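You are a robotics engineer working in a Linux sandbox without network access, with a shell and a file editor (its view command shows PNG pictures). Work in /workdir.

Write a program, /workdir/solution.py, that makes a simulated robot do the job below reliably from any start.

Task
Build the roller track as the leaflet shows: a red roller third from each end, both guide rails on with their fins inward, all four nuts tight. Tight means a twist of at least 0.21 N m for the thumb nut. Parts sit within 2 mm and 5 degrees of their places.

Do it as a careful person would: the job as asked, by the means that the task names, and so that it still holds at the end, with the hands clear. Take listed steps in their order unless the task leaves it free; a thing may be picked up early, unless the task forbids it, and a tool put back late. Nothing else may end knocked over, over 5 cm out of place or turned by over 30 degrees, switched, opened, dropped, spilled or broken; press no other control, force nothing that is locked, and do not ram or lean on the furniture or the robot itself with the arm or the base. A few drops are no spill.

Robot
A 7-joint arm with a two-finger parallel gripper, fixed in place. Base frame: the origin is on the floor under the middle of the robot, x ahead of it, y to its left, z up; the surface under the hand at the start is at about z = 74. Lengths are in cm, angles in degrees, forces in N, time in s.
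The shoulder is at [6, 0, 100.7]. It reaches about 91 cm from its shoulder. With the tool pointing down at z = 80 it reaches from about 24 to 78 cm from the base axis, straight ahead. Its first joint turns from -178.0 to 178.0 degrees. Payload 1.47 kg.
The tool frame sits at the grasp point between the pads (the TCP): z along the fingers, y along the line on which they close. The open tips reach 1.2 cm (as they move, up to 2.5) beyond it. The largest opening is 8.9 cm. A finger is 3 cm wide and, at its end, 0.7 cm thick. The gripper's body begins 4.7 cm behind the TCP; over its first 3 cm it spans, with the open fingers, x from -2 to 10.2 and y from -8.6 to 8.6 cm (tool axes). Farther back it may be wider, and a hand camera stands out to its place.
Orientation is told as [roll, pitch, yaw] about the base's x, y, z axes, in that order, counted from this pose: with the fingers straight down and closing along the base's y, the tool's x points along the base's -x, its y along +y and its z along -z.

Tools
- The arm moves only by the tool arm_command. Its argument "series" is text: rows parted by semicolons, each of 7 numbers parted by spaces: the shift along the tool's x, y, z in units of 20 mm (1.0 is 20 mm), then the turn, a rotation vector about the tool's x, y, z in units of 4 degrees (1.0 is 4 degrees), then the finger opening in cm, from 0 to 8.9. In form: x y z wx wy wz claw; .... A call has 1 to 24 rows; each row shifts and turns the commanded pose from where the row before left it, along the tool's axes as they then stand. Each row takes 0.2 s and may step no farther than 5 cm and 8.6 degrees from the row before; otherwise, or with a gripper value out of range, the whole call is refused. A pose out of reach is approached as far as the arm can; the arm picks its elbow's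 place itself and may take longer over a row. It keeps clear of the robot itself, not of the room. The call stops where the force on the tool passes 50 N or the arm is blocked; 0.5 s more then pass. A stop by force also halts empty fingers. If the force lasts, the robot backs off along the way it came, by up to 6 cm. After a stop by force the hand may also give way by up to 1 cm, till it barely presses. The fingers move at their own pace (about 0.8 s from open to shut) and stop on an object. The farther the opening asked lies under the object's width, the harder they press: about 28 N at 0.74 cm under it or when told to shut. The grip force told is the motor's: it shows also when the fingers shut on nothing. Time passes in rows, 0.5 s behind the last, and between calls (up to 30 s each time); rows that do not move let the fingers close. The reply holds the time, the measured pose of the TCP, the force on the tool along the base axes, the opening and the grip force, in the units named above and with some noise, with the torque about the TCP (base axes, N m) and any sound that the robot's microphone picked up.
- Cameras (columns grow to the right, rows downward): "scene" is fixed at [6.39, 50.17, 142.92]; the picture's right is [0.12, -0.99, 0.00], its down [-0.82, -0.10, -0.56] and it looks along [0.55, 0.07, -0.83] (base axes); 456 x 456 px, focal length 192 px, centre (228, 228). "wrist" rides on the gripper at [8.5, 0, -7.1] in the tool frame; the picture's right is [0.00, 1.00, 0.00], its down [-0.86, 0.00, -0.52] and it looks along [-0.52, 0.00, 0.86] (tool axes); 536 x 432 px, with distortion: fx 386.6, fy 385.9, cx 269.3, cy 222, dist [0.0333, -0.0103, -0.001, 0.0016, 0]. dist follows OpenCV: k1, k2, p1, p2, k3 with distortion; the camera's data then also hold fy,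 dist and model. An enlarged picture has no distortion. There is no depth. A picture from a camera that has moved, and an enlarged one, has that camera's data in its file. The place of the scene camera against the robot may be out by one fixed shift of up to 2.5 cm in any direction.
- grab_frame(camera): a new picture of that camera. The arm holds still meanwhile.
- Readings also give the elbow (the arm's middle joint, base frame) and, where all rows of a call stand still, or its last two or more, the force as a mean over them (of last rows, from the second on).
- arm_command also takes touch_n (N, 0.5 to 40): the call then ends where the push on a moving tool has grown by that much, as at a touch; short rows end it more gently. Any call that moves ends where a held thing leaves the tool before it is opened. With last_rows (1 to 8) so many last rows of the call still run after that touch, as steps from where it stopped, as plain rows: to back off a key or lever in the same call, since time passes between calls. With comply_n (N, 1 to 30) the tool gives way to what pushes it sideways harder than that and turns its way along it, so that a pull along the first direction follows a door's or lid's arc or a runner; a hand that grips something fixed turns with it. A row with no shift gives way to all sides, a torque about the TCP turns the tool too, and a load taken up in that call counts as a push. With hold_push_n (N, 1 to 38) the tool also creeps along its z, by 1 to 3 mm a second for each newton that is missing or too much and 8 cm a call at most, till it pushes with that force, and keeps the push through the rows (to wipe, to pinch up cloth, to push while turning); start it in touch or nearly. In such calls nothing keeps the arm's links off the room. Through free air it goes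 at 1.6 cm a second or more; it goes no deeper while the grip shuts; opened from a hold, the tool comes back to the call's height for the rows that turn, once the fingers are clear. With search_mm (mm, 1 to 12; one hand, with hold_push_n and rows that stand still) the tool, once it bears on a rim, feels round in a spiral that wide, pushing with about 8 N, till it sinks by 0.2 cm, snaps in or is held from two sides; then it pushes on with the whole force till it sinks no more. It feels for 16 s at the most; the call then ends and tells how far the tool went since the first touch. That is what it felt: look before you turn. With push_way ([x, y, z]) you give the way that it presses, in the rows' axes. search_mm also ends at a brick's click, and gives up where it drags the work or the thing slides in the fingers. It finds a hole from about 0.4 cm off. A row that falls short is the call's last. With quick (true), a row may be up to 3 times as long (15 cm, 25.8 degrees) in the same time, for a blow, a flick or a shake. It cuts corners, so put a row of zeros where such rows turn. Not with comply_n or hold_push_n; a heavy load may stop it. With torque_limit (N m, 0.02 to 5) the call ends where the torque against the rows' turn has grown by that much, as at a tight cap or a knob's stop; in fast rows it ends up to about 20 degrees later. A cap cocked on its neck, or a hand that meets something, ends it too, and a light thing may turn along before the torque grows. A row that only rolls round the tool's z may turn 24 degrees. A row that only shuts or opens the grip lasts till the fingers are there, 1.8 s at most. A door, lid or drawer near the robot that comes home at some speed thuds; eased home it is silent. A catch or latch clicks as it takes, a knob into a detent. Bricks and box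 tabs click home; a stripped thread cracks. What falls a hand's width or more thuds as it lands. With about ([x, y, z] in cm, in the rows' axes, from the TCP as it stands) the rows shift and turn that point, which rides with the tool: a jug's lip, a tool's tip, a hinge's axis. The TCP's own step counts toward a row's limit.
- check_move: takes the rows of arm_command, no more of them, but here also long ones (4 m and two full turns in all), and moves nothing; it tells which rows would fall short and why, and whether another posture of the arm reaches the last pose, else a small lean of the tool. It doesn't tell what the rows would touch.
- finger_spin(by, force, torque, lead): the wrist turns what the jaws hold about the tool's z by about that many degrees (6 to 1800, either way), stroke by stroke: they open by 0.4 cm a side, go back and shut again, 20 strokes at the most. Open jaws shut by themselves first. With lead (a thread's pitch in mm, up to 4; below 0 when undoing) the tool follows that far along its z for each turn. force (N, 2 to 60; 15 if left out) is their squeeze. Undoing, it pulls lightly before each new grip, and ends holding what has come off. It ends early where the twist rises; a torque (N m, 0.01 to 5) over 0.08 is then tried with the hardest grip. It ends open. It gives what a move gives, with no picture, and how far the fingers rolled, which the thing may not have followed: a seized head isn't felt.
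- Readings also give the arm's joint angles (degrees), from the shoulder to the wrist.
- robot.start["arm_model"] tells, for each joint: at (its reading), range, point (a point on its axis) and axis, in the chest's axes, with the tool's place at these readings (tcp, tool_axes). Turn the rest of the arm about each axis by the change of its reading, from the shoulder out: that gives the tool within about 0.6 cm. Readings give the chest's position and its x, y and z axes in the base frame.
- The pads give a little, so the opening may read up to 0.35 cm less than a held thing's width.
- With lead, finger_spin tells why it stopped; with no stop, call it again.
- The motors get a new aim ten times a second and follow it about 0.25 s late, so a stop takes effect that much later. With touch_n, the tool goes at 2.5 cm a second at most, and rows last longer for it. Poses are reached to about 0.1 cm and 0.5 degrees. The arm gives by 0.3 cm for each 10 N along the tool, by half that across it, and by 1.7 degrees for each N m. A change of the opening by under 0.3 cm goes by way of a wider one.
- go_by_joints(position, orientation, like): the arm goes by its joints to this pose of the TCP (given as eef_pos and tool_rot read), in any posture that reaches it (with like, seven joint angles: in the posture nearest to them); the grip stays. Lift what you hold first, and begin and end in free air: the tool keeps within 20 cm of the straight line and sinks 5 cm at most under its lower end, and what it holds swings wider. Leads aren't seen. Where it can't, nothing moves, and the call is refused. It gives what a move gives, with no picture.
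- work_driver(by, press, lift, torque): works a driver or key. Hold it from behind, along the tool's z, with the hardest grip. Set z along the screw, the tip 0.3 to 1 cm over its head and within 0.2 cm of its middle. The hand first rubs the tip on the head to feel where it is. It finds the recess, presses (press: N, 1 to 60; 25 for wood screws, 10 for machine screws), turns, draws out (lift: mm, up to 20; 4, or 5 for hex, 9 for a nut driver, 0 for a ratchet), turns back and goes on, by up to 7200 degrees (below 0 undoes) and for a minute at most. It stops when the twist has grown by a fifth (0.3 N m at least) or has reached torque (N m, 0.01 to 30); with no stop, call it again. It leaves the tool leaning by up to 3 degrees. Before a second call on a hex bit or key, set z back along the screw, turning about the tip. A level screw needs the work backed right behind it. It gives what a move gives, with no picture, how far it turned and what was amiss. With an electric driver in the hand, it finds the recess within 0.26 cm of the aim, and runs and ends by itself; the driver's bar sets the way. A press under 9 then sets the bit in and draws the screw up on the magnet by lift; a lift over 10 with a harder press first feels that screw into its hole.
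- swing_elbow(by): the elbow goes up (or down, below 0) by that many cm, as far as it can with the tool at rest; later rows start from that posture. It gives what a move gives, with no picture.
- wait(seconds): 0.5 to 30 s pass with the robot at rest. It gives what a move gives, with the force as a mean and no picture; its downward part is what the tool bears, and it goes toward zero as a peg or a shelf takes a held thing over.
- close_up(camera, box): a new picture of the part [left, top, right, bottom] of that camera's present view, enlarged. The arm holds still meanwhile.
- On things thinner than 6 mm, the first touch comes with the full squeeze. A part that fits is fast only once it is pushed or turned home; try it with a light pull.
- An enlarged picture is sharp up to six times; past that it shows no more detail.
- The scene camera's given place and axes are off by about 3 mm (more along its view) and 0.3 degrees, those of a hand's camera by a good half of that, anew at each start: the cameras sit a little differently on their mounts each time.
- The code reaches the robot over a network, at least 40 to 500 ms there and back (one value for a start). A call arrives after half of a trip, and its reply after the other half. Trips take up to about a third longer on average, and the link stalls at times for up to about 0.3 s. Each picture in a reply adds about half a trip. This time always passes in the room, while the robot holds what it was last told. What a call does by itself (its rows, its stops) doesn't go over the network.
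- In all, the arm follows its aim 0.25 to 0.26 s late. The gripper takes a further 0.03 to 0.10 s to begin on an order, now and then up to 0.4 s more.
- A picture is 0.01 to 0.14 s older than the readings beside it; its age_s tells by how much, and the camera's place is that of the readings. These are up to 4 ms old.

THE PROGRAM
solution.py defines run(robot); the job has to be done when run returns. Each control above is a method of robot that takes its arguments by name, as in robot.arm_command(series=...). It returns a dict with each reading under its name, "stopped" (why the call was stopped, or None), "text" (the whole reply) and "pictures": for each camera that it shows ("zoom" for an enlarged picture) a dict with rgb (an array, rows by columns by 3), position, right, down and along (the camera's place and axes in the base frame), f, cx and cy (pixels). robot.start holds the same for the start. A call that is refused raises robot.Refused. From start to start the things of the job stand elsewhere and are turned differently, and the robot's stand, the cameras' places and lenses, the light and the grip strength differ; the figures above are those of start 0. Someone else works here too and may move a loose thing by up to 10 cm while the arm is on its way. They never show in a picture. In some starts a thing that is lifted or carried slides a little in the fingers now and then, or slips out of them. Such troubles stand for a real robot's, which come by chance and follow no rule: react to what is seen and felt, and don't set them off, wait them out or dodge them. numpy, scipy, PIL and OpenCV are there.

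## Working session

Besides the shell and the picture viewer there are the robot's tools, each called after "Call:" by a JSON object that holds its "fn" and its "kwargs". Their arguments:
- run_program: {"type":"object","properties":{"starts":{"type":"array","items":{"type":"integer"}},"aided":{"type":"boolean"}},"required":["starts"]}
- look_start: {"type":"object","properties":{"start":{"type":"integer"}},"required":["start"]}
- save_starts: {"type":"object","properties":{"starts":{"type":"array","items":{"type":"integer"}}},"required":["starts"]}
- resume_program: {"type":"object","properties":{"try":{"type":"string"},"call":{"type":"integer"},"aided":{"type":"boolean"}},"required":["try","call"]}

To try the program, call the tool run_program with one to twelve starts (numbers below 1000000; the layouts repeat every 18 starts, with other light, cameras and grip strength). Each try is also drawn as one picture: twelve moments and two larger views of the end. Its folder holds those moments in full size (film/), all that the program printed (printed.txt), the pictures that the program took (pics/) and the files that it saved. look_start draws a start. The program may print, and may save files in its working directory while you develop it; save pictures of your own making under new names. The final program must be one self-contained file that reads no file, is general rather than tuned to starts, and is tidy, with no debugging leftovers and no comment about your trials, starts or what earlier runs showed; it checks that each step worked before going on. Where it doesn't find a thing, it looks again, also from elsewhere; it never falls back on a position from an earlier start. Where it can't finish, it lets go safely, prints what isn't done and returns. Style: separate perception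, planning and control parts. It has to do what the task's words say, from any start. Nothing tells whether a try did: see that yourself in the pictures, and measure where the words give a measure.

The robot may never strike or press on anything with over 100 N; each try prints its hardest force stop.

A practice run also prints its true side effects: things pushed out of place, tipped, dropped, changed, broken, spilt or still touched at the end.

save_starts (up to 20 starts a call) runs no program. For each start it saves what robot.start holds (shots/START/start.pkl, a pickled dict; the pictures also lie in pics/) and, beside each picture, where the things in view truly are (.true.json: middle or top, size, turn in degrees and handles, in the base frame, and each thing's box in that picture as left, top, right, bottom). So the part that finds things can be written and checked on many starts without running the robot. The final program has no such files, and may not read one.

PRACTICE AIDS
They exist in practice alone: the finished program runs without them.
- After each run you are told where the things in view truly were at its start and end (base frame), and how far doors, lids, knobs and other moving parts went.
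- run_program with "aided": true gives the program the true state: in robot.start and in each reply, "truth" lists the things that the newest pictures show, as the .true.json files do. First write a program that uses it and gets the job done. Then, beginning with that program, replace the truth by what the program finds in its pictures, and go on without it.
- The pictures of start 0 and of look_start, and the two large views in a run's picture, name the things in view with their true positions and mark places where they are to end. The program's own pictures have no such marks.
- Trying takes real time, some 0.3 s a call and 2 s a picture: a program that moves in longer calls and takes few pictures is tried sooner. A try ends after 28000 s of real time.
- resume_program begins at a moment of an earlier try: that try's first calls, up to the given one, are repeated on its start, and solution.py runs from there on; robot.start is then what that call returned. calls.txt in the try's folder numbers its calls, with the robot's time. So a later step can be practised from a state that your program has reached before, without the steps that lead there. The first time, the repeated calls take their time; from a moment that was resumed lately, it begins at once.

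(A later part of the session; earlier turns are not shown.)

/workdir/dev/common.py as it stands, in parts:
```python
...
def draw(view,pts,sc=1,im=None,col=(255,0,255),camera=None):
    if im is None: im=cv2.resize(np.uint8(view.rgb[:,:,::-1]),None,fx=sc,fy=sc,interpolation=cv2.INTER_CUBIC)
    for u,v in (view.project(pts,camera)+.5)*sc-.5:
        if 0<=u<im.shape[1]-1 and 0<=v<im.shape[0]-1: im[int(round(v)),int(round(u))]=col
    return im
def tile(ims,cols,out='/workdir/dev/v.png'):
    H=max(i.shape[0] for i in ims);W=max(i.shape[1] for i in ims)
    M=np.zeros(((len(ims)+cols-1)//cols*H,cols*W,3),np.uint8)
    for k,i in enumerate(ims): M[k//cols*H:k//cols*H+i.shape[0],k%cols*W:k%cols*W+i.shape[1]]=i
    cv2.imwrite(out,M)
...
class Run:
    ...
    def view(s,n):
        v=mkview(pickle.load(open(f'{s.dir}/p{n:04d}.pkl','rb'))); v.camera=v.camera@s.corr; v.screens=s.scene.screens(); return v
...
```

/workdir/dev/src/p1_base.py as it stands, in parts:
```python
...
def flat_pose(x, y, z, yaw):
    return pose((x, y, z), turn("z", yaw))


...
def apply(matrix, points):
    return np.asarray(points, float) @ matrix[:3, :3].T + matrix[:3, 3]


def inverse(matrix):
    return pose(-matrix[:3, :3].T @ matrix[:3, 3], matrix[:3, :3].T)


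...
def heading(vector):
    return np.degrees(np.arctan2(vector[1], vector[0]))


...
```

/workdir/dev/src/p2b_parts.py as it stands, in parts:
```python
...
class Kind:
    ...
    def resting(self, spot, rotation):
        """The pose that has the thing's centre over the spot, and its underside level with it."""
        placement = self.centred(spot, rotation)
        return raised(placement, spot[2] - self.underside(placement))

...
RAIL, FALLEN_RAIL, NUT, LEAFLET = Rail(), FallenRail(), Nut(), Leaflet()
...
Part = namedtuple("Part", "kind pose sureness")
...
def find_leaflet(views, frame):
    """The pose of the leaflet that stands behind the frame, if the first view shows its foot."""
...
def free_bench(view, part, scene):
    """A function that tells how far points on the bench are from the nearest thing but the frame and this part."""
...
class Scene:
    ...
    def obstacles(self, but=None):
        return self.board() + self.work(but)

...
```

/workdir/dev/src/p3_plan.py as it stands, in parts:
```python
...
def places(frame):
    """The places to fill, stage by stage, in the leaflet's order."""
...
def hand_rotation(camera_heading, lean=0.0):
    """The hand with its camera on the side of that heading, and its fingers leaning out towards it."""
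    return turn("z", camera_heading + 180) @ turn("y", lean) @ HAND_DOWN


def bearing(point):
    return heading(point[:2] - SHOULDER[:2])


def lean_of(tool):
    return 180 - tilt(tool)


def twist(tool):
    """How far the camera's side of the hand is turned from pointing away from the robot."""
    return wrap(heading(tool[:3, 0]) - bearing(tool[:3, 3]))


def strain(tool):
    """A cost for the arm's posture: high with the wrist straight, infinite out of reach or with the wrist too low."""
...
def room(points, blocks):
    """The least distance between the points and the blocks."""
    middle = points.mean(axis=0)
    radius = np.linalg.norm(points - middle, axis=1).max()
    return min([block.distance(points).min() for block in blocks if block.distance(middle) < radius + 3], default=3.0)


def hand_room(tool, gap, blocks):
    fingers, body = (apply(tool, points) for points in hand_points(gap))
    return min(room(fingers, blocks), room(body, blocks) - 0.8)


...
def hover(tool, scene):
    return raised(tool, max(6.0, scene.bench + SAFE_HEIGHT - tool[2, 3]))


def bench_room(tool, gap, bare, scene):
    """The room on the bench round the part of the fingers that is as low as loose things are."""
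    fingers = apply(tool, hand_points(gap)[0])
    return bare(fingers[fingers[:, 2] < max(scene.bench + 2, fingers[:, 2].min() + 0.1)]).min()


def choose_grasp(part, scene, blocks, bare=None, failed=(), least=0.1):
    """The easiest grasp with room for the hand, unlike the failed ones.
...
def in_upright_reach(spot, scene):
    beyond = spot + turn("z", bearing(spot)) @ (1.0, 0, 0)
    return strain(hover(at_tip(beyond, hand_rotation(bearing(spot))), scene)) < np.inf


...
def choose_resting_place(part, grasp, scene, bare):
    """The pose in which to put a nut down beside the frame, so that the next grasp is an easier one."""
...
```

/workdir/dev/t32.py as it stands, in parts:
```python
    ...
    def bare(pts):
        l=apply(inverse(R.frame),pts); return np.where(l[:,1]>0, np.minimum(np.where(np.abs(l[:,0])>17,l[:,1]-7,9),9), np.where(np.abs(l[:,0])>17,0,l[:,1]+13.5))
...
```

```bash
cd /workdir/dev; cat src/p5_job.py
```

```text
# =============================================================================
# The job
# =============================================================================

ATTEMPTS = 8                       # for each place
TIGHT = 0.21                       # N m
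TORQUES = (0.3, 0.3, 0.3, 0.3, 0.26, 0.23)     # asked for, spell by spell; the last ones suit a weak grip


class Job:
    """Fills the places one by one, checking each step by sight or touch."""

    def __init__(self, robot):
        self.arm = Arm(robot)
        self.scene, self.stages = None, []
        self.load = None           # the part in the hand, where it was taken from
        self.held = None           # its pose in the tool's axes
        self.failed = []           # grasps that did not work
        self.troubled = False      # whether something may have fallen onto the frame

    def build(self):
        self.locate_frame()
        self.survey()
        for stage in self.stages:
            for _ in range(3):
                while self.vacancies(stage):
                    self.fill(self.vacancies(stage))
                self.review(stage)
                if not self.vacancies(stage):
                    break
            else:
                raise Setback("parts do not stay in their places")
        self.review(self.all_places())

    def all_places(self):
        return [place for stage in self.stages for place in stage]

    def vacancies(self, among):
        return [place for place in among if not self.scene.has(place)]

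    def unseen(self, kind):
        """Whether fewer loose parts of the kind are known than are needed; one may then lie on another."""
        return len(self.scene.loose(kind)) < sum(place.kind is kind for place in self.vacancies(self.all_places()))

    def fill(self, vacant):
        """Fills the first of these places; a rail goes to the side that it suits."""
        place = vacant[0]
        for attempt in range(ATTEMPTS):
            try:
                REC.note('=====', place.name, attempt)  #DEV
                if attempt:
                    self.raise_elbow()
                    self.take_in(self.look_at(place))
                self.fetch(place)
                if place.kind is RAIL:
                    place = min(vacant, key=lambda side: mismatch(self.load, side))
                if place.kind is NUT:
                    self.seat_nut(place)
                else:
                    self.seat(place)
                self.confirm(place)
                return
            except Setback as setback:
                print(f"{place.name}: {setback}")
                REC.note('SETBACK', str(setback))  #DEV
                self.troubled = True
                self.clear_hand()
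        raise Setback(f"gave up on the {place.name}")

    # ---- Moving and looking

    def go(self, goal, opening):
        """Tells whether the empty hand got to the goal."""
        return self.arm.move(*route(self.arm.aim, goal, self.arm.gap, self.scene), opening=opening, rest=2)

    def travel(self, goal, opening):
        if not self.go(goal, opening):
            raise Setback("the hand did not get where it was sent")

    def raise_elbow(self):
        """Brings the elbow back up if it has wandered to one side, or the forearm back if it has rolled over."""
        if abs(self.arm.joints[2]) > 40 or abs(self.arm.joints[4]) > 100:
            above = overview(self.scene.frame, self.arm.mount)
            self.arm.move(*route(self.arm.aim, above, self.arm.gap, self.scene))
            self.arm.swing(above)

    def look(self, goal=None):
        if goal is not None:
            self.travel(goal, OPEN)
        view = self.arm.look()
        view.screens = self.scene.screens()
        return view

    def look_at(self, thing):
        kind = thing.kind
        return self.look(viewpoint(apply(thing.pose, kind.centre), kind.viewing_distance, self.arm.mount, self.scene))

    def take_in(self, view):
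        """Updates the scene with what the view shows of the parts that are still needed."""
        self.scene.update(view, dict.fromkeys(place.kind for place in self.vacancies(self.all_places())))

    def locate_frame(self):
        """Sweeps the bench till the frame is in view, then measures it and the camera's mount from several sides."""
        arm, start = self.arm, bearing(self.arm.tool[:3, 3])
        for azimuth in sorted(range(-90, 121, 30), key=lambda azimuth: abs(azimuth - start)):
            arm.swing(survey_pose(azimuth))
            arm.wait()
            frame = find_frame(arm.look())
            if frame is None:
                continue
            self.scene, views = Scene(frame), []
            for tool in frame_viewpoints(frame, arm.mount):
                self.go(tool, OPEN)
                views.append(arm.look())
            frame, correction, fit = measure_frame(views, frame)
            REC.note('frame', frame[:3, 3], heading(frame[:, 0]), correction[:3, 3], rotation_vector(correction[:3, :3]), fit.support)  #DEV
            if fit.support > 0.82:
                self.scene, self.stages, arm.correction = Scene(frame), places(frame), correction
                _pk.dump((frame, correction), open('cal.pkl', 'wb'))  #DEV
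                return
        raise Setback("the frame is not to be seen")

    def survey(self):
        frame = self.scene.frame
        views = [self.look(tool) for tool in lookouts(frame)[:3]]
        self.scene.tint, self.scene.leaflet = bench_tint(views, frame), find_leaflet(views, frame)
        if self.scene.leaflet is None and self.go(survey_pose(bearing(frame[:3, 3]), lean=50), OPEN):
            self.scene.leaflet = find_leaflet([self.look()] + views, frame)
        for view in views:
            view.screens = self.scene.screens()
            self.take_in(view)
        REC.note('leaflet', None if self.scene.leaflet is None else self.scene.leaflet[:3, 3], [(p.kind.name, p.pose[:3, 3].round(1).tolist(), round(float(p.sureness), 2)) for p in self.scene.parts])  #DEV

    def review(self, among):
        """Looks these places over, and counts as vacant those whose part is not seen there."""
        view = self.look(overview(self.scene.frame, self.arm.mount))
        for place in among:
            if not self.in_place(place, view):
                self.scene.vacate(place)

    def in_place(self, place, view):
        """Whether the view, or failing that a second one with it, shows the part in place; a rail takes two."""
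        if place.kind is not RAIL and seen_in_place(place, [view]):
            return True
        return seen_in_place(place, [view, self.look_at(place)])

    def find(self, place):
        """A loose part for the place, with a fresh close view of it."""
        elsewhere = iter(lookouts(self.scene.frame) + [overview(self.scene.frame, self.arm.mount)])
        for _ in range(40):
            hint = choose_part(place, self.scene, self.failed)
            if hint is None:
                lookout = next(elsewhere, None)
                if lookout is None:
                    break
                if self.go(lookout, OPEN):
                    self.take_in(self.look())
                continue
            self.scene.forget(hint)
            view, known = self.look_at(hint), list(self.scene.parts)
            self.take_in(view)
            fresh = [part for part in self.scene.loose(place.kind) if not any(part is old for old in known)]
            REC.note('hint', hint.pose[:3, 3], float(hint.sureness), [(p.pose[:3, 3].round(1).tolist(), round(float(p.sureness), 2)) for p in fresh])  #DEV
            part = min(fresh, key=lambda part: spacing(part.pose, hint.pose), default=None)
            if part is not None and spacing(part.pose, hint.pose) < 1.5:
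                if part.sureness > 0.55:
                    return part, view
                self.scene.forget(part)
        raise Setback(f"no loose {place.kind.name} is to be seen")

    def find_fallen(self, kind):
        """A roller that lies on the frame since a setback, if there is one, and a view of it."""
        if not (self.troubled and kind in ROLLERS):
            return None, None
        views = [self.look() for tool in inspection_viewpoints(self.scene.frame, self.arm.mount) if self.go(tool, OPEN)]
        part = fallen_roller(kind, views, self.scene) if len(views) > 2 else None
        self.troubled = part is not None
        if part is None:
            return None, None
        for other in self.scene.loose(kind):
            if self.scene.over_frame(other.pose[:3, 3]):
                self.scene.forget(other)
        return part, views[0]

    def measure(self, part, view):
        """The part as further views show it, from more sides if it lies oddly; None if it is no longer there."""
        grasp, views = self.plan_grasp(part, view), [view]
        if grasp is not None:
            views.append(self.look(hover(grasp.tool, self.scene)))
        placement, plain = refit(part, views, self.scene.bench)
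        if not plain:
            views += [self.look(tool) for tool in side_viewpoints(part, self.arm.mount, self.scene)]
            placement, _ = refit(part, views, self.scene.bench, [placement])
        part = self.scene.replace(part, placement)
        if still_there(part, views[-1]):
            return part
        REC.note('moved')  #DEV
        self.scene.forget(part)
        self.take_in(views[-1])
        return None

    # ---- Taking hold

    def fetch(self, place):
        """Ends with a part for the place in the hand, or with a nut that already sits on the place's stud."""
        for _ in range(9):
            self.raise_elbow()
            part, view = self.find_fallen(place.kind)
            if part is None:
                part, view = self.find(place)
                part = self.measure(part, view)
            if part is None:
                continue
            if on_stud(part, place):
                return self.scene.forget(part)
            grasp = self.plan_grasp(part, view)
            if grasp is None:
                self.drag(part, view)
            elif grasp.release is None:
                return self.pick(part, grasp)
            elif part.kind is NUT:
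                self.reposition(part, grasp, view)
            else:
                self.right_rail(part, grasp)
        raise Setback("could not get hold of the part")

    def bench_round(self, part, view):
        return free_bench(view, part, self.scene) if part.kind.underside(part.pose) < self.scene.bench + 0.3 else None

    def plan_grasp(self, part, view):
        return choose_grasp(part, self.scene, self.scene.obstacles(but=part), self.bench_round(part, view), self.failed)

    def pick(self, part, grasp):
        arm = self.arm
        REC.note('grasp', grasp.tool[:3, 3], 'tw', twist(grasp.tool), 'lean', lean_of(grasp.tool), grasp.opening, grasp.cost, grasp.release)  #DEV
        self.failed.append(grasp.tool)
        self.travel(hover(grasp.tool, self.scene), grasp.opening)
        arm.settle(raised(grasp.tool, 2.0), tolerance=0.07 if part.kind is NUT else 0.12)
        touched = arm.lower(arm.tool[2, 3] - grasp.tool[2, 3], 4, step=0.4)
        if touched and arm.tool[2, 3] - grasp.tool[2, 3] > part.kind.shortfall:
            if part.kind is RAIL and (self.unseen(RAIL) or troubles(part, self.failed) > 1):
                arm.slide(brushing_shift(part, self.failed), 6)
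            raise Setback("the fingers met something on the way down")
        arm.grip(0)
        if not arm.holds(part.kind):
            raise Setback("the fingers did not close on the part")
        self.scene.forget(part)
        self.held = squared_up(part.kind, inverse(arm.tool) @ part.pose)
        self.load = part._replace(pose=arm.tool @ self.held)
        self.failed.pop()

    def check_load(self):
        """Notes where to look for the load if it is no longer between the fingers."""
        if self.load is not None and not self.arm.holds(self.load.kind):
            kind, last = self.load.kind, self.arm.tool @ self.held
            self.load = None
            spot = np.r_[apply(last, kind.centre)[:2], self.scene.bench]
            self.scene.parts.append(Part(kind, kind.resting(spot, turn("z", heading(last[:3, 0]))), 1.0))
            raise Setback("the part slipped out of the fingers")

    def drag(self, part, view):
        """Slides a part that lies too close to something out into the open."""
        arm, drag = self.arm, choose_drag(part, self.scene, self.failed, self.bench_round(part, view))
        self.failed.append(part.pose if drag is None else drag.tool)
        if drag is None:
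            raise Setback("there is no room for the fingers")
        REC.note('drag', drag.tool[:3, 3], drag.shift)  #DEV
        self.travel(hover(drag.tool, self.scene), 0)
        arm.settle(raised(drag.tool, 2.0), tolerance=0.1)
        if arm.lower(2.4, 3, step=0.2) and arm.tool[2, 3] - drag.tool[2, 3] < 0.3:
            arm.slide(drag.shift, 6)
            self.scene.replace(part, shifted(part.pose, drag.shift))
        arm.move(hover(arm.aim, self.scene), step=1.5)

    def reposition(self, part, grasp, view):
        """Puts a nut that is far away or not upright down again, nearer or turned towards upright."""
        views = chain([view], (self.look(tool) for tool in margin_viewpoints(self.scene.frame, self.arm.mount)))
        for view in views:
            placement = choose_resting_place(part, grasp, self.scene, free_bench(view, part, self.scene))
            if placement is not None:
                self.pick(part, grasp)
                return self.put_down(placement @ inverse(part.pose) @ grasp.tool @ self.held)
        self.failed += MOST_REPEATS * [grasp.tool]
        raise Setback("there is no free spot for the nut")

    def right_rail(self, part, grasp):
        """Stands a rail that has fallen over on the rollers, and tips it onto its plate."""
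        choice = choose_righting_place(part, grasp, self.scene)
        if choice is None:
            self.failed.append(grasp.tool)
            raise Setback("there is no room to turn the rail over")
        placement, way = choice
        self.scene.forget(part)
        self.pick(part._replace(kind=FALLEN_RAIL), grasp)
        self.put_down(placement, 2.5 * way)
        self.scene.parts.append(Part(RAIL, pose(placement[:3, 3], turn("z", heading(placement[:3, 0]))), 1.0))

    # ---- Putting down

    def carry(self, goal):
        """Takes the load to above the tool pose `goal`."""
        arm = self.arm
        path = carrying_route(arm.aim, goal, self.load.kind, self.held, self.scene)
        REC.hook(self, path)  #DEV
        arrived = arm.move(*path, step=2.1, rest=2)
        self.check_load()
        if not arrived:
            raise Setback("the part did not get where it was sent")

    def approach(self, place, height, points, tolerance):
        """Brings the load that high over the place, by where the camera shows it in the fingers."""
        arm = self.arm
        self.carry(placing_pose(place, self.held, arm.tool))
        held = fit_held(place.kind, arm.look(), self.held)
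        if held is None:
            arm.wait()
            self.check_load()
            raise Setback("the part is not where it should be in the fingers")
        self.held = held
        goal = raised(placing_pose(place, held, arm.tool), height)
        if spacing(goal, arm.aim) > 0.5:
            self.carry(goal)
        arm.settle(goal, apply(held, points), tolerance)
        self.check_load()
        REC.note('miss', apply(inverse(place.pose), apply(arm.tool @ held, points)))  #DEV

    def height_over(self, place):
        return (self.arm.tool @ self.held)[2, 3] - place.pose[2, 3]

    def let_go(self, retreat=None):
        arm = self.arm
        arm.grip(self.load.kind.width + 2 * self.load.kind.leeway)
        self.load = None
        if retreat is not None:
            arm.move(shifted(arm.aim, retreat), step=0.4, touch_n=8)
        arm.move(hover(arm.aim, self.scene), step=1.5)

    def put_down(self, placement, retreat=None):
        """Leaves the load lying loose at that pose; the open fingers may first retreat by a shift."""
        arm, tool = self.arm, placement @ inverse(self.held)
        self.carry(tool)
        arm.settle(raised(tool, 1.2), tolerance=0.15)
        arm.lower(1.7, 3)
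        self.check_load()
        self.scene.parts.append(self.load._replace(pose=placement))
        self.let_go(retreat)

    def press_home(self, place, slack):
        """Lowers the load, a little harder each time that it catches on an edge; tells whether it went home."""
        for push in (4, 7, 7):
            self.arm.lower(self.height_over(place) + 0.3, push)
            self.check_load()
            REC.note('height', self.height_over(place), apply(inverse(place.pose), apply(self.arm.tool @ self.held, place.kind.ends))[[0, -1]])  #DEV
            if self.height_over(place) < slack:
                return True
        return False

    def seat(self, place):
        """Puts a roller into its slots, or a rail over its studs."""
        if place.kind is RAIL:
            height, points, tolerance, slack = 1.9, box((-STUD_X, STUD_X), (0,), (0,)), 0.07, 0.45
        else:
            height, points, tolerance, slack = 1.4, place.kind.ends, 0.08, 0.35
        for _ in range(3):
            self.approach(place, height, points, tolerance)
            if self.press_home(place, slack):
                return self.let_go()
        raise Setback("the part does not go home")

    def seat_nut(self, place):
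        """Sets the nut on its stud, unless it is there already, and screws it down."""
        arm = self.arm
        if self.load is None:
            tool = at_tip(apply(place.pose, (0, 0, ON_STUD + FLOOR_GAP)), hand_rotation(bearing(place.pose[:3, 3])))
            self.travel(hover(tool, self.scene), NUT.width + 1.4)
            arm.settle(raised(tool, 2.0), tolerance=0.07)
            if arm.lower(2.0, 3, step=0.3):
                raise Setback("the fingers met something on the way down")
        else:
            self.start_nut(place)
        self.tighten(place)

    def start_nut(self, place):
        """Turns the nut onto its stud till a light pull shows that the thread has caught, and lets go of it."""
        arm = self.arm
        for _ in range(4):
            self.approach(place, 1.3, [(0, 0, 0)], 0.05)
            touched = arm.lower(self.height_over(place) - 0.2, 3, step=0.1)
            self.check_load()
            REC.note('height', self.height_over(place), apply(inverse(place.pose), (arm.tool @ self.held)[:3, 3]))  #DEV
            if touched:
                arm.wring(self.held, -130, 3)
                caught = arm.tug()
                self.check_load()
                REC.note('caught', caught, self.height_over(place), apply(inverse(place.pose), (arm.tool @ self.held)[:3, 3]))  #DEV
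                if caught:
                    self.load = None
                    arm.grip(NUT.width + 1.2)
                    return self.centre_on(place)
        raise Setback("the nut does not go onto its stud")

    def centre_on(self, place):
        """Brings the open fingers in line with the stud, and the wrist back to the middle of its range."""
        tool, wound = self.arm.tool, self.arm.joints[6]
        spot, way = (*place.pose[:2, 3], tool[2, 3]), heading(tool[:3, 0])
        self.arm.move(*(pose(spot, hand_rotation(way + share * wound)) for share in (0, 0.5, 1)))

    def tighten(self, place):
        """Turns the nut till the twist rises, then feels whether it is down on the rail."""
        arm, borne = self.arm, 0
        for torque in TORQUES:
            reached, trouble = arm.screw(torque), arm.stopped
            borne = max(borne, reached)
            if borne >= TIGHT + 0.02 or (trouble and not reached):
                break
            self.centre_on(place)
        arm.move(raised(arm.aim, 2.5), step=1.0)
        self.centre_on(place)
        if borne < TIGHT:
            raise Setback(f"the nut did not get tight: {trouble or 'it goes on turning'}")
        top = at_tip(apply(place.pose, (0, 0, NUT_HEIGHT)), arm.aim[:3, :3])
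        arm.move(raised(top, 1.5), step=1.0)
        arm.grip(0)
        touched = arm.lower(2.0, 3)
        excess = arm.tool[2, 3] - top[2, 3]
        REC.note('nut top', excess, touched)  #DEV
        arm.move(hover(arm.aim, self.scene), step=1.5)
        if not touched or excess > 0.25:
            raise Setback("the nut is not down on the rail")

    def confirm(self, place):
        self.arm.grip(OPEN)
        if not self.in_place(place, self.look()):
            raise Setback("the part is not seen in its place")
        self.scene.filled.append(place)

    def clear_hand(self):
        """Puts back what the hand holds, and lifts the hand clear of the work."""
        arm = self.arm
        if self.load is not None:
            try:
                self.put_down(self.load.pose)
            except Setback as setback:
                print(f"{setback} while it was being put back")
        if self.load is not None:
            arm.lower(arm.tool[2, 3] - self.scene.bench, 3, step=0.4)
            self.let_go()
        if self.scene is not None and arm.tool[2, 3] < self.scene.bench + SAFE_HEIGHT - 0.5:
            if arm.opening == 0:
                arm.grip(min(OPEN, arm.gap + 0.6))
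            arm.move(hover(arm.aim, self.scene), step=1.5)

    def report(self):
        if not self.stages:
            return "Not done: nothing has been built."
        left = [place.name for place in self.vacancies(self.all_places())]
        return f"Not done: {', '.join(left)}." if left else "The roller track is built."


def run(robot):
    job = Job(robot)
    for step in (job.build, job.clear_hand):
        try:
            step()
        except Setback as setback:
            print(f"Stopped: {setback}")
    print(job.report())
```

```bash
cd /workdir/dev; cat t36.py; cat fallen_old.txt | head -80; cat lg.sh; cat ed.py; cat devfoot.py; cat mkres.py
```

```text
import sys,os
SRC=sys.argv[1]; part=int(sys.argv[2])
exec(open('common.py').read().replace('/workdir/dev/src/','/workdir/dev/'+SRC+'/'))
REC.on=len(sys.argv)>3
import re
cases=[]
for d in sorted(glob.glob('../runs/0[1-9]*')):
    if not os.path.exists(d+'/log.txt') or not os.path.exists(d+'/cal.pkl'): continue
    L=open(d+'/log.txt').read().split('\n'); g=[]; done=set(); cur=None; prev=''; k=0
    if not any(l.startswith('# frame') for l in L): continue
    for l in L:
        if ' grab_frame' in l: g.append(int(l.split()[0]))
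        if l.startswith('# ====='):
            name=' '.join(l.split()[2:-1])
            if cur and cur!=name: done.add(cur)
            cur=name
        if l.startswith('# outlined') and not prev.startswith('# outlined') and cur and 'roller' in cur:
            k+=1
            if k<=4: cases.append((os.path.basename(d),g[-4:],cur,set(done)-{cur}))
        prev=l
if len(sys.argv)>3: cases=[c for c in cases if re.search(sys.argv[3],c[0]+' '+str(c[1][0]))]
else: cases=cases[part::2]
for run,ns,cur,done in cases:
    R=Run(run); P=[p for s in places(R.frame) for p in s]; R.scene.filled=[p for p in P if p.name in done]
    kind=RED_ROLLER if cur.startswith('red') else BLACK_ROLLER; t0=time.time()
    p=fallen_roller(kind,[R.view(n) for n in ns],R.scene)
    print(run,ns[0],kind.name[0],len(done),None if p is None else (apply(inverse(R.frame),p.pose[:3,3]).round(1).tolist(),round(wrap(heading(p.pose[:3,0])-heading(R.frame[:3,0]),180)),round(tilt(p.pose))),flush=True)
020_start21 111 r 0 None
020_start21 160 r 0 None
020_start21 213 r 0 None
020_start21 62 r 0 None
020_start25 107 b 2 None
020_start25 226 b 7 None
020_start25 40 r 0 None
020_start25 83 r 1 ([13.6, -1.9, 3.0], 89, 19)
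020_start31 144 b 6 ([-11.4, -0.2, 2.1], -68, 10)
020_start31 165 b 7 None
020_start31 217 b 8 None
020_start31 241 b 8 None
020_start33 139 r 1 None
020_start33 46 r 0 None
020_start33 72 r 0 None
020_start33 97 r 0 None
021_start20 103 b 2 ([-12.3, -1.4, 2.7], -81, 16)
021_start20 124 b 3 None
021_start20 36 r 0 ([-13.3, -0.6, 2.7], 79, 17)
021_start20 60 r 1 None
021_start39 204 b 7 None
021_start39 269 b 9 ([13.4, -0.6, 2.7], -89, 17)
021_start39 95 b 3 None
021_start49 194 b 9 ([16.5, -1.0, 0.7], -90, 0)
021_start51 209 b 9 None
027_start116 144 b 6 None
027_start119 184 b 8 None
030_start120 192 b 8 None
030_start120 248 b 9 None
030_start120 282 b 9 None
030_start120 313 b 9 None
030_start121 213 b 9 None
030_start121 86 b 3 None
030_start123 122 b 4 None
030_start123 183 b 6 None
030_start123 225 b 7 None
030_start123 267 b 8 None
#!/bin/bash
grep -E "^#|grab_frame" /workdir/runs/$1/log.txt | awk '/grab_frame/{n=$1;next}{print n,$0}' | grep -vE "${2:-held|free|miss|check}" | sed 's/np.float64//g; s/# //' | cut -c1-${3:-170}
def sub(p,*pairs):
    p='/workdir/dev/src/'+p; s=open(p).read()
    for a,b in zip(pairs[::2],pairs[1::2]):
        assert s.count(a)==1,(p,a,s.count(a)); s=s.replace(a,b)
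    open(p,'w').write(s)
def cut(p,start,end,new):
    p='/workdir/dev/src/'+p; s=open(p).read()
    assert s.count(start)==1,(start,s.count(start)); i=s.index(start); j=s.index(end,i+1) if end else len(s)
    open(p,'w').write(s[:i]+new+s[j:])


# ---- development recorder ----
import pickle as _pk, time as _time
class _Rec:
    def __init__(s,robot):
        s.r=robot; s.start=robot.start; s.Refused=robot.Refused; s.n=0; s.log=open('log.txt','w'); s.last=robot.start; s.pics=[]
    def note(s,*a):
        print('#',*[np.round(x,3).tolist() if isinstance(x,(np.ndarray,float)) else x for x in a],file=s.log,flush=True)
    def hook(s,job,path):
        if 'HOOK' in globals(): HOOK(job,path)
    def __getattr__(s,name):
        f=getattr(s.r,name)
        def g(**k):
            s.n+=1
            try: r=f(**k)
            except s.Refused as e:
                print(s.n,name,'REFUSED',e,file=s.log,flush=True); raise
            kk={a:b for a,b in k.items() if a!='series'}
            if 'eef_pos' in r:
                s.last={a:b for a,b in r.items() if a not in('truth','pictures')}
                extra={a:b for a,b in r.items() if a not in ('truth','pictures','text','t','eef_pos','tool_rot','force','ft_torque','finger_gap','finger_force','joint angles','elbow','chest position','chest axes','stopped',"joints allow a turn about the tool's z of") and not a.startswith('stopped in')}
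                print(s.n,name[:6],len(k.get('series','').split(';')),kk or '','t',r['t'],r['eef_pos'],r['tool_rot'],'F',r['force'],'T',r['ft_torque'],'g',r['finger_gap'],r['finger_force'],'J',[round(x) for x in r['joint angles']],(r['stopped'] or '')[:90],extra or '',file=s.log,flush=True)
            else: print(s.n,name,kk,'' if r.get('pictures') else r['text'],file=s.log,flush=True)
            for p in r.get('pictures',{}).values():
                _pk.dump(dict(pic=p,read=s.last,n=s.n),open('p%04d.pkl'%s.n,'wb'))
            return r
        return g
_run=run
def run(robot):
    global REC
    REC=_Rec(robot); np.set_printoptions(suppress=True,linewidth=200)
    _run(REC)
# mkres.py RUN 'filled names predicate (python expr on i=stage index, n=name)' 'todo expr' [extra file]
import pickle,sys,numpy as np
run,filled,todo=sys.argv[1:4]
frame,corr=pickle.load(open(f'/workdir/runs/{run}/cal.pkl','rb'))
s=f'''

def _build(self):
    frame=np.array({frame.tolist()}); corr=np.array({corr.tolist()})
    _pk.dump((frame, corr), open('cal.pkl', 'wb'))
    self.scene,self.stages,self.arm.correction=Scene(frame),places(frame),corr
    P=self.all_places(); S=self.stages
    slot=lambda p:int(p.name.split()[-1]) if p.kind in ROLLERS else 0
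    self.scene.filled=[p for p in P if {filled}]
    self.arm.opening=self.arm.gap; self.clear_hand()
    self.survey(); self.troubled=True
    todo=[p for p in P if {todo}]
    while self.vacancies(todo):
        v=self.vacancies(todo); NOW[0]=v[0].name
        self.fill([p for p in v if p.kind is v[0].kind])
    self.review(todo)
Job.build=_build
NOW=[None]
'''
if len(sys.argv)>4: s+=open(sys.argv[4]).read()
open('/workdir/dev/x_res.py','w').write(s)
```

```bash
cd /workdir/dev; ./lg.sh 030_start122 | grep -n -B25 -A25 "no free spot" | cut -c1-220
```

```text
(no output)
```

```bash
cd /workdir/dev; cat ../runs/030_start122/printed.txt; ./lg.sh 030_start122 | grep -n -i -B14 -A25 "SETBACK" | cut -c1-220 | head -150
```

```text
far left nut: there is no free spot for the nut
far left nut: the fingers did not close on the part
The roller track is built.
74-300 ===== near right nut 0
75-302 hint [69.461, 25.04, 74.009] 0.976 [([70.2, 38.2, 74.0], 1.0), ([69.4, 25.0, 74.0], 1.0)]
76-304 refit [69.432, 25.067, 74.042] nut [(0, (0.03), (0.99), (1.2)), (180, (0.46), (0.93), (1.06))]
77-304 grasp [69.419, 25.063, 76.759] tw 0.0 lean 0.0 3.9 0.0 None
78-310 height 0.67 [-0.06, 0.035, 0.67]
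79-310 caught True 0.64 [-0.068, 0.102, 0.64]
80-310 nut top -0.029 True
81-329 ===== far left nut 0
82-331 hint [31.843, 79.115, 74.009] 1.0 [([31.8, 79.1, 74.0], 1.0)]
83-333 refit [31.813, 79.105, 74.028] nut [(0, (0.02), (1.0), (1.21)), (180, (0.64), (0.98), (1.14))]
84-337 ===== far left nut 1
85-341 hint [70.219, 38.248, 74.009] 1.0 [([70.2, 38.3, 74.0], 0.97)]
86-343 refit [70.224, 38.275, 74.033] nut [(0, (0.02), (0.97), (1.2)), (180, (0.5), (0.94), (1.11))]
87-343 grasp [70.513, 38.448, 76.972] tw -0.0 lean 15.0 3.9 4.875 15
88:343 SETBACK the fingers did not close on the part
89-343 ===== far left nut 2
90-353 hint [70.219, 38.272, 74.009] 0.966 [([77.6, 35.8, 74.0], 0.98)]
91-355 hint [77.575, 35.767, 74.009] 0.983 [([77.6, 35.8, 74.0], 0.97)]
92-357 refit [77.554, 35.759, 73.973] nut [(0, (-0.04), (0.98), (1.12)), (180, (0.55), (0.92), (1.01))]
93-359 grasp [77.572, 35.769, 77.069] tw 0.0 lean 25.0 3.9 6.125 25
94-370 hint [63.452, 37.978, 73.957] 0.966 [([63.5, 38.0, 74.0], 1.0)]
95-372 refit [63.541, 38.003, 74.092] nut [(0, (0.08), (0.95), (1.08)), (180, (0.49), (0.97), (1.07))]
96-372 grasp [63.513, 37.986, 76.759] tw 0.0 lean 0.0 3.9 0.0 None
97-381 height 0.68 [-0.014, -0.007, 0.68]
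98-381 caught True 0.619 [-0.143, 0.13, 0.619]
99-381 nut top -0.039 True
100-399 ===== far right nut 0
101-401 hint [31.812, 79.103, 74.009] 1.0 [([31.8, 79.1, 74.0], 0.98)]
102-403 refit [31.818, 79.099, 74.044] nut [(0, (0.04), (1.0), (1.17)), (180, (0.74), (0.89), (1.03))]
103-405 grasp [31.307, 78.64, 76.997] tw -30.238 lean 45.0 3.4 13.068 45
104-420 hint [63.428, 38.085, 74.096] 0.98 [([63.4, 38.1, 74.0], 0.98)]
105-422 refit [63.432, 38.129, 74.082] nut [(0, (0.07), (0.93), (1.08)), (180, (0.49), (0.95), (1.05))]
106-422 grasp [63.41, 38.115, 76.759] tw 0.0 lean 0.0 3.9 0.0 None
107-429 height 0.88 [0.097, 0.028, 0.88]
108-429 caught True 0.629 [-0.062, 0.103, 0.629]
109-429 nut top -0.039 True
```

```bash
cd /workdir/dev; cat common.py; sed -n '/^329 /,/^342 /p' ../runs/030_start122/log.txt | cut -c1-260
```

```text
import pickle,sys,glob,time,json
exec(''.join(open(f).read() for f in sorted(glob.glob('/workdir/dev/src/p*.py'))))
def mkview(s):
    r=s['read']; tool=pose(r['eef_pos'],Rotation.from_euler('xyz',r['tool_rot'],degrees=True).as_matrix()@HAND_DOWN)
    return View(s['pic'],camera_pose(s['pic']),tool,r['finger_gap'])
def survey(i): return [mkview(s) for s in pickle.load(open(f'/workdir/dev/survey/{i}.pkl','rb'))]
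def truth(i):
    T={}
    for s in pickle.load(open(f'/workdir/dev/survey/{i}.pkl','rb')):
        for t in s['truth']: T[(t['name'],tuple(t['centre']))]=t
    return list(T.values())
def draw(view,pts,sc=1,im=None,col=(255,0,255),camera=None):
    if im is None: im=cv2.resize(np.uint8(view.rgb[:,:,::-1]),None,fx=sc,fy=sc,interpolation=cv2.INTER_CUBIC)
    for u,v in (view.project(pts,camera)+.5)*sc-.5:
        if 0<=u<im.shape[1]-1 and 0<=v<im.shape[0]-1: im[int(round(v)),int(round(u))]=col
    return im
def tile(ims,cols,out='/workdir/dev/v.png'):
    H=max(i.shape[0] for i in ims);W=max(i.shape[1] for i in ims)
    M=np.zeros(((len(ims)+cols-1)//cols*H,cols*W,3),np.uint8)
    for k,i in enumerate(ims): M[k//cols*H:k//cols*H+i.shape[0],k%cols*W:k%cols*W+i.shape[1]]=i
    cv2.imwrite(out,M)
np.set_printoptions(suppress=True,linewidth=200)
def pics(run): return [pickle.load(open(f,'rb')) for f in sorted(glob.glob(f'/workdir/runs/{run}/p0*.pkl'))]
class _R:
    def note(s,*a):
        if getattr(s,'on',True): print('#',*[np.round(x,3).tolist() if isinstance(x,(np.ndarray,float)) else x for x in a])
REC=_R()
class Run:
    def __init__(s,run):
        s.dir=f'/workdir/runs/{run}'; s.frame,s.corr=pickle.load(open(s.dir+'/cal.pkl','rb')); s.scene=Scene(s.frame)
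        have=[int(f[-8:-4]) for f in sorted(glob.glob(s.dir+'/p0*.pkl'))]; s.have=have
        s.scene.tint=bench_tint([s.view(n) for n in have[6:9]],s.frame)
    def view(s,n):
        v=mkview(pickle.load(open(f'{s.dir}/p{n:04d}.pkl','rb'))); v.camera=v.camera@s.corr; v.screens=s.scene.screens(); return v
def overlay(v,kind,p,sc=2,im=None):
    pts=apply(p,kind.edges(v,p).points); return draw(v,pts[v.shows(pts)],sc,im)
329 grab_frame {'camera': 'wrist'} 
# check near right nut 1 sup 0.893 off [0.046, 0.04, 0.135] True
# ===== far left nut 0
330 arm_co 18  t 953.2 [30.89, 76.31, 88.72] [-0.1, 28.0, -108.3] F [0.5, -0.1, -0.6] T [0.01, 0.0, 0.02] g 8.87 0.2 J [62, 58, 20, 55, -23, 42, 10]  {'mean force': [0.49, 0.29, -0.04]}
331 grab_frame {'camera': 'wrist'} 
# hint [31.843, 79.115, 74.009] 1.0 [([31.8, 79.1, 74.0], 1.0)]
332 arm_co 6  t 955.9 [31.56, 78.77, 84.49] [-0.2, 35.1, -118.2] F [0.0, 0.5, 0.2] T [0.02, 0.01, -0.02] g 8.87 0.0 J [68, 64, 10, 52, -27, 31, 26]  {'mean force': [0.42, 0.17, -0.4]}
333 grab_frame {'camera': 'wrist'} 
# refit [31.813, 79.105, 74.028] nut [(0, np.float64(0.02), np.float64(1.0), np.float64(1.21)), (180, np.float64(0.64), np.float64(0.98), np.float64(1.14))]
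334 arm_co 14  t 960.0 [48.42, 48.41, 101.45] [0.0, 30.0, -134.8] F [0.0, -0.5, -0.7] T [0.0, -0.01, 0.02] g 8.87 0.0 J [35, 13, 16, 105, -10, 33, 11]  {'mean force': [-0.26, -0.53, 0.22]}
335 grab_frame {'camera': 'wrist'} 
336 arm_co 8  t 964.5 [39.67, 39.37, 101.37] [0.0, 15.3, -134.9] F [-0.2, 1.0, -0.1] T [0.01, -0.01, 0.02] g 8.87 0.0 J [33, -3, 17, 118, 0, 50, 5]  {'mean force': [-0.17, -0.41, 0.28]}
337 grab_frame {'camera': 'wrist'} 
# SETBACK there is no free spot for the nut
# ===== far left nut 1
338 arm_co 9  t 967.4 [36.63, 56.22, 92.95] [-0.1, 22.1, -118.2] F [0.1, 0.5, 0.6] T [-0.03, -0.04, 0.01] g 8.87 0.0 J [42, 22, 21, 104, -13, 34, 8]  {'mean force': [0.12, 0.42, -0.16]}
339 grab_frame {'camera': 'wrist'} 
340 arm_co 14  t 973.3 [68.9, 37.48, 88.9] [0.0, 21.8, -149.2] F [0.0, 1.1, -0.3] T [-0.02, -0.01, -0.02] g 8.87 0.1 J [24, 42, 9, 78, -9, 39, 5]  {'mean force': [0.46, -0.18, -0.02]}
341 grab_frame {'camera': 'wrist'} 
# hint [70.219, 38.248, 74.009] 1.0 [([70.2, 38.3, 74.0], 0.97)]
342 arm_co 6  t 976.1 [70.55, 38.49, 84.49] [-0.1, 14.8, -149.2] F [0.3, -0.3, -0.4] T [-0.01, 0.01, -0.02] g 8.87 0.1 J [26, 55, 8, 59, -8, 52, 4]  {'mean force': [0.16, -0.1, 0.03]}
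```

```bash
cd /workdir/dev; cat > t37.py <<'E'
exec(open('common.py').read())
R=Run('030_start122'); sc=R.scene
views=[R.view(n) for n in R.have[6:9]]
sc.leaflet=find_leaflet(views,R.frame); print(sc.leaflet[:3,3], R.frame[:3,3], heading(R.frame[:3,0]))
P=[p for s in places(R.frame) for p in s]; sc.filled=P[:14]
part=Part(NUT,flat_pose(31.813,79.105,sc.bench,0),1.0); other=Part(NUT,flat_pose(70.2,38.25,sc.bench,0),1.0)
sc.parts=[part,other]
v=R.view(331)
g=choose_grasp(part,sc,sc.obstacles(but=part),free_bench(v,part,sc)); print(g.tool[:3,3],lean_of(g.tool),twist(g.tool),g.cost,g.release)
for n in (331,335,337):
    v=R.view(n); bare=free_bench(v,part,sc)
    t0=time.time(); p=choose_resting_place(part,g,sc,bare); print(n,None if p is None else p[:3,3],time.time()-t0)
    blocks=sc.obstacles(but=part); held=inverse(g.tool)@part.pose
    for x,y in product(range(-24,25,3),(-12,12,13.5,15,17,19,21)):
        spot=apply(sc.frame,(x,y,0)); space=min(bare(spot[None])[0],room(spot[None]+(0,0,.5),blocks)+1.5)
        if space>2.6:
            res=[]
            for swing in range(-120,121,15):
                pl=NUT.resting(spot,hand_rotation(bearing(spot)+swing,g.release)@held[:3,:3]); tool=pl@inverse(held)
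                if strain(tool)+strain(hover(tool,sc))<np.inf: res.append((swing,round(hand_room(tool,g.opening,blocks),1),round(float(bench_room(tool,g.opening,bare,sc)),1)))
            print('  ',x,y,round(space,1),in_upright_reach(spot,sc),res[:6])
tile([draw(R.view(n),np.zeros((0,3))) for n in (331,335,337)],3)
E
python3 t37.py
```

```text
Traceback (most recent call last):
  File "/workdir/dev/t37.py", line 4, in <module>
    sc.leaflet=find_leaflet(views,R.frame); print(sc.leaflet[:3,3], R.frame[:3,3], heading(R.frame[:3,0]))
                                                  ~~~~~~~~~~^^^^^^
TypeError: 'NoneType' object is not subscriptable
```

View /workdir/dev/v.png

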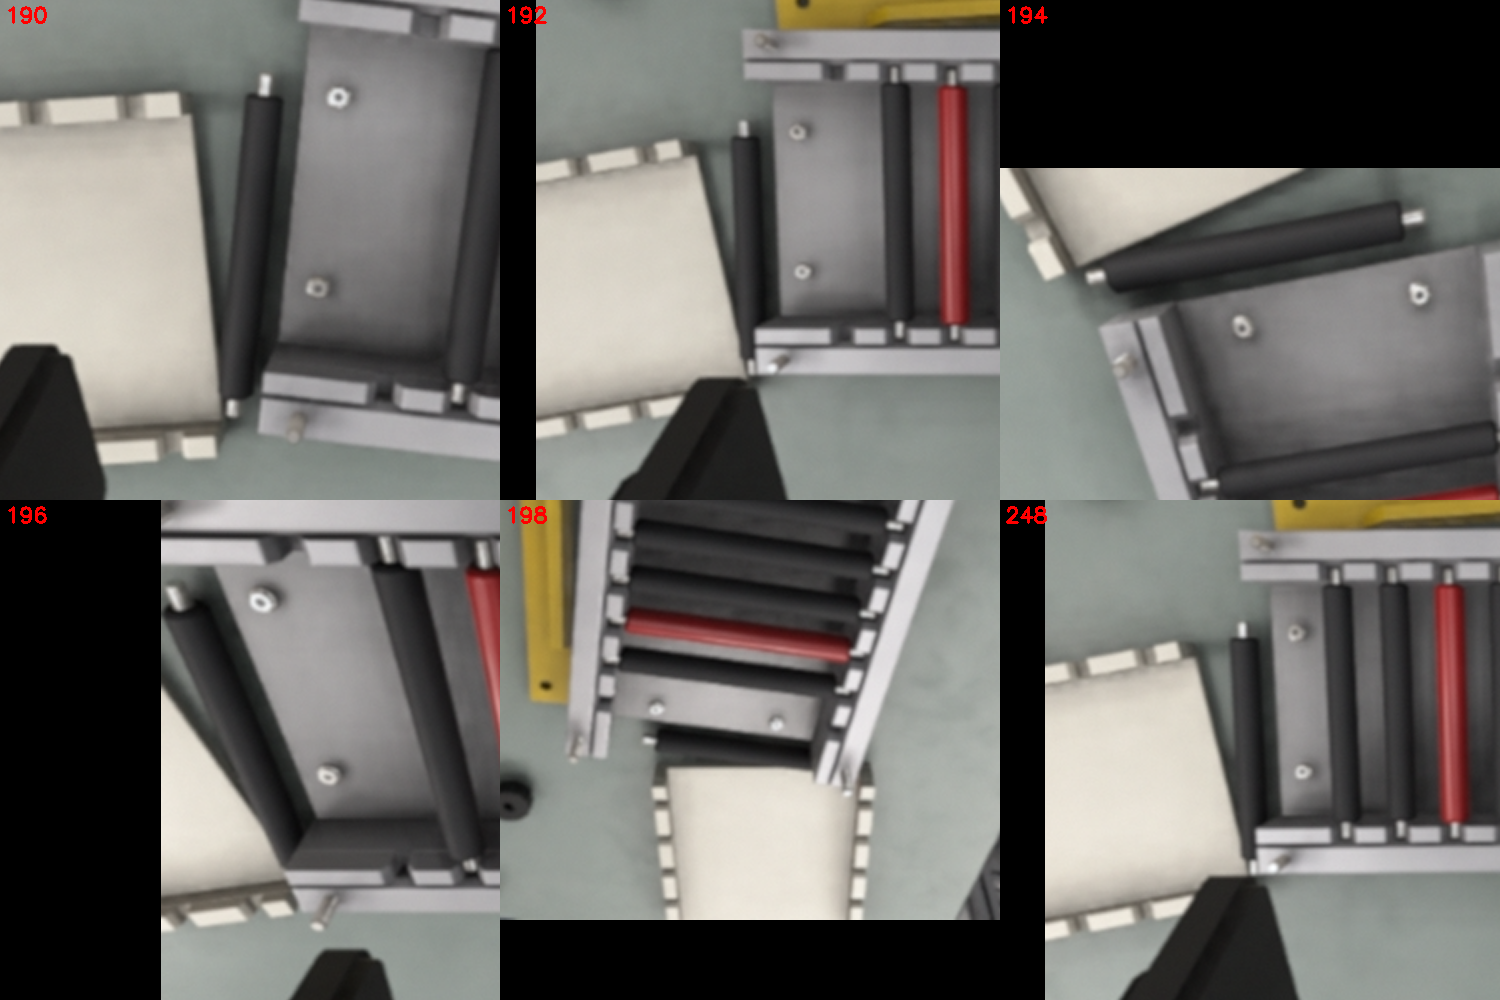

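```bash
cd /workdir/dev; ./lg.sh 030_start122 | head -3 | cut -c1-400; grep -n grab_frame ../runs/030_start122/log.txt | head -14
```

```text
16 frame [42.247, 42.206, 74.009] -44.96 [0.023, -0.104, 0.243] [-0.086, 0.352, -0.15] 0.965
22 leaflet [53.336, 70.164, 74.009] [('rail', [53.9, 54.1, 74.0], 0.89), ('rail', [56.8, 43.9, 74.0], 0.91), ('red roller', [26.5, 52.8, 75.6], 1.0), ('black roller', [22
22 ===== red roller in slot 3 0
3:3 grab_frame {'camera': 'wrist'} 
6:6 grab_frame {'camera': 'wrist'} 
8:8 grab_frame {'camera': 'wrist'} 
10:10 grab_frame {'camera': 'wrist'} 
12:12 grab_frame {'camera': 'wrist'} 
14:14 grab_frame {'camera': 'wrist'} 
16:16 grab_frame {'camera': 'wrist'} 
19:18 grab_frame {'camera': 'wrist'} 
21:20 grab_frame {'camera': 'wrist'} 
23:22 grab_frame {'camera': 'wrist'} 
27:24 grab_frame {'camera': 'wrist'} 
30:26 grab_frame {'camera': 'wrist'} 
38:32 grab_frame {'camera': 'wrist'} 
48:38 grab_frame {'camera': 'wrist'} 
```

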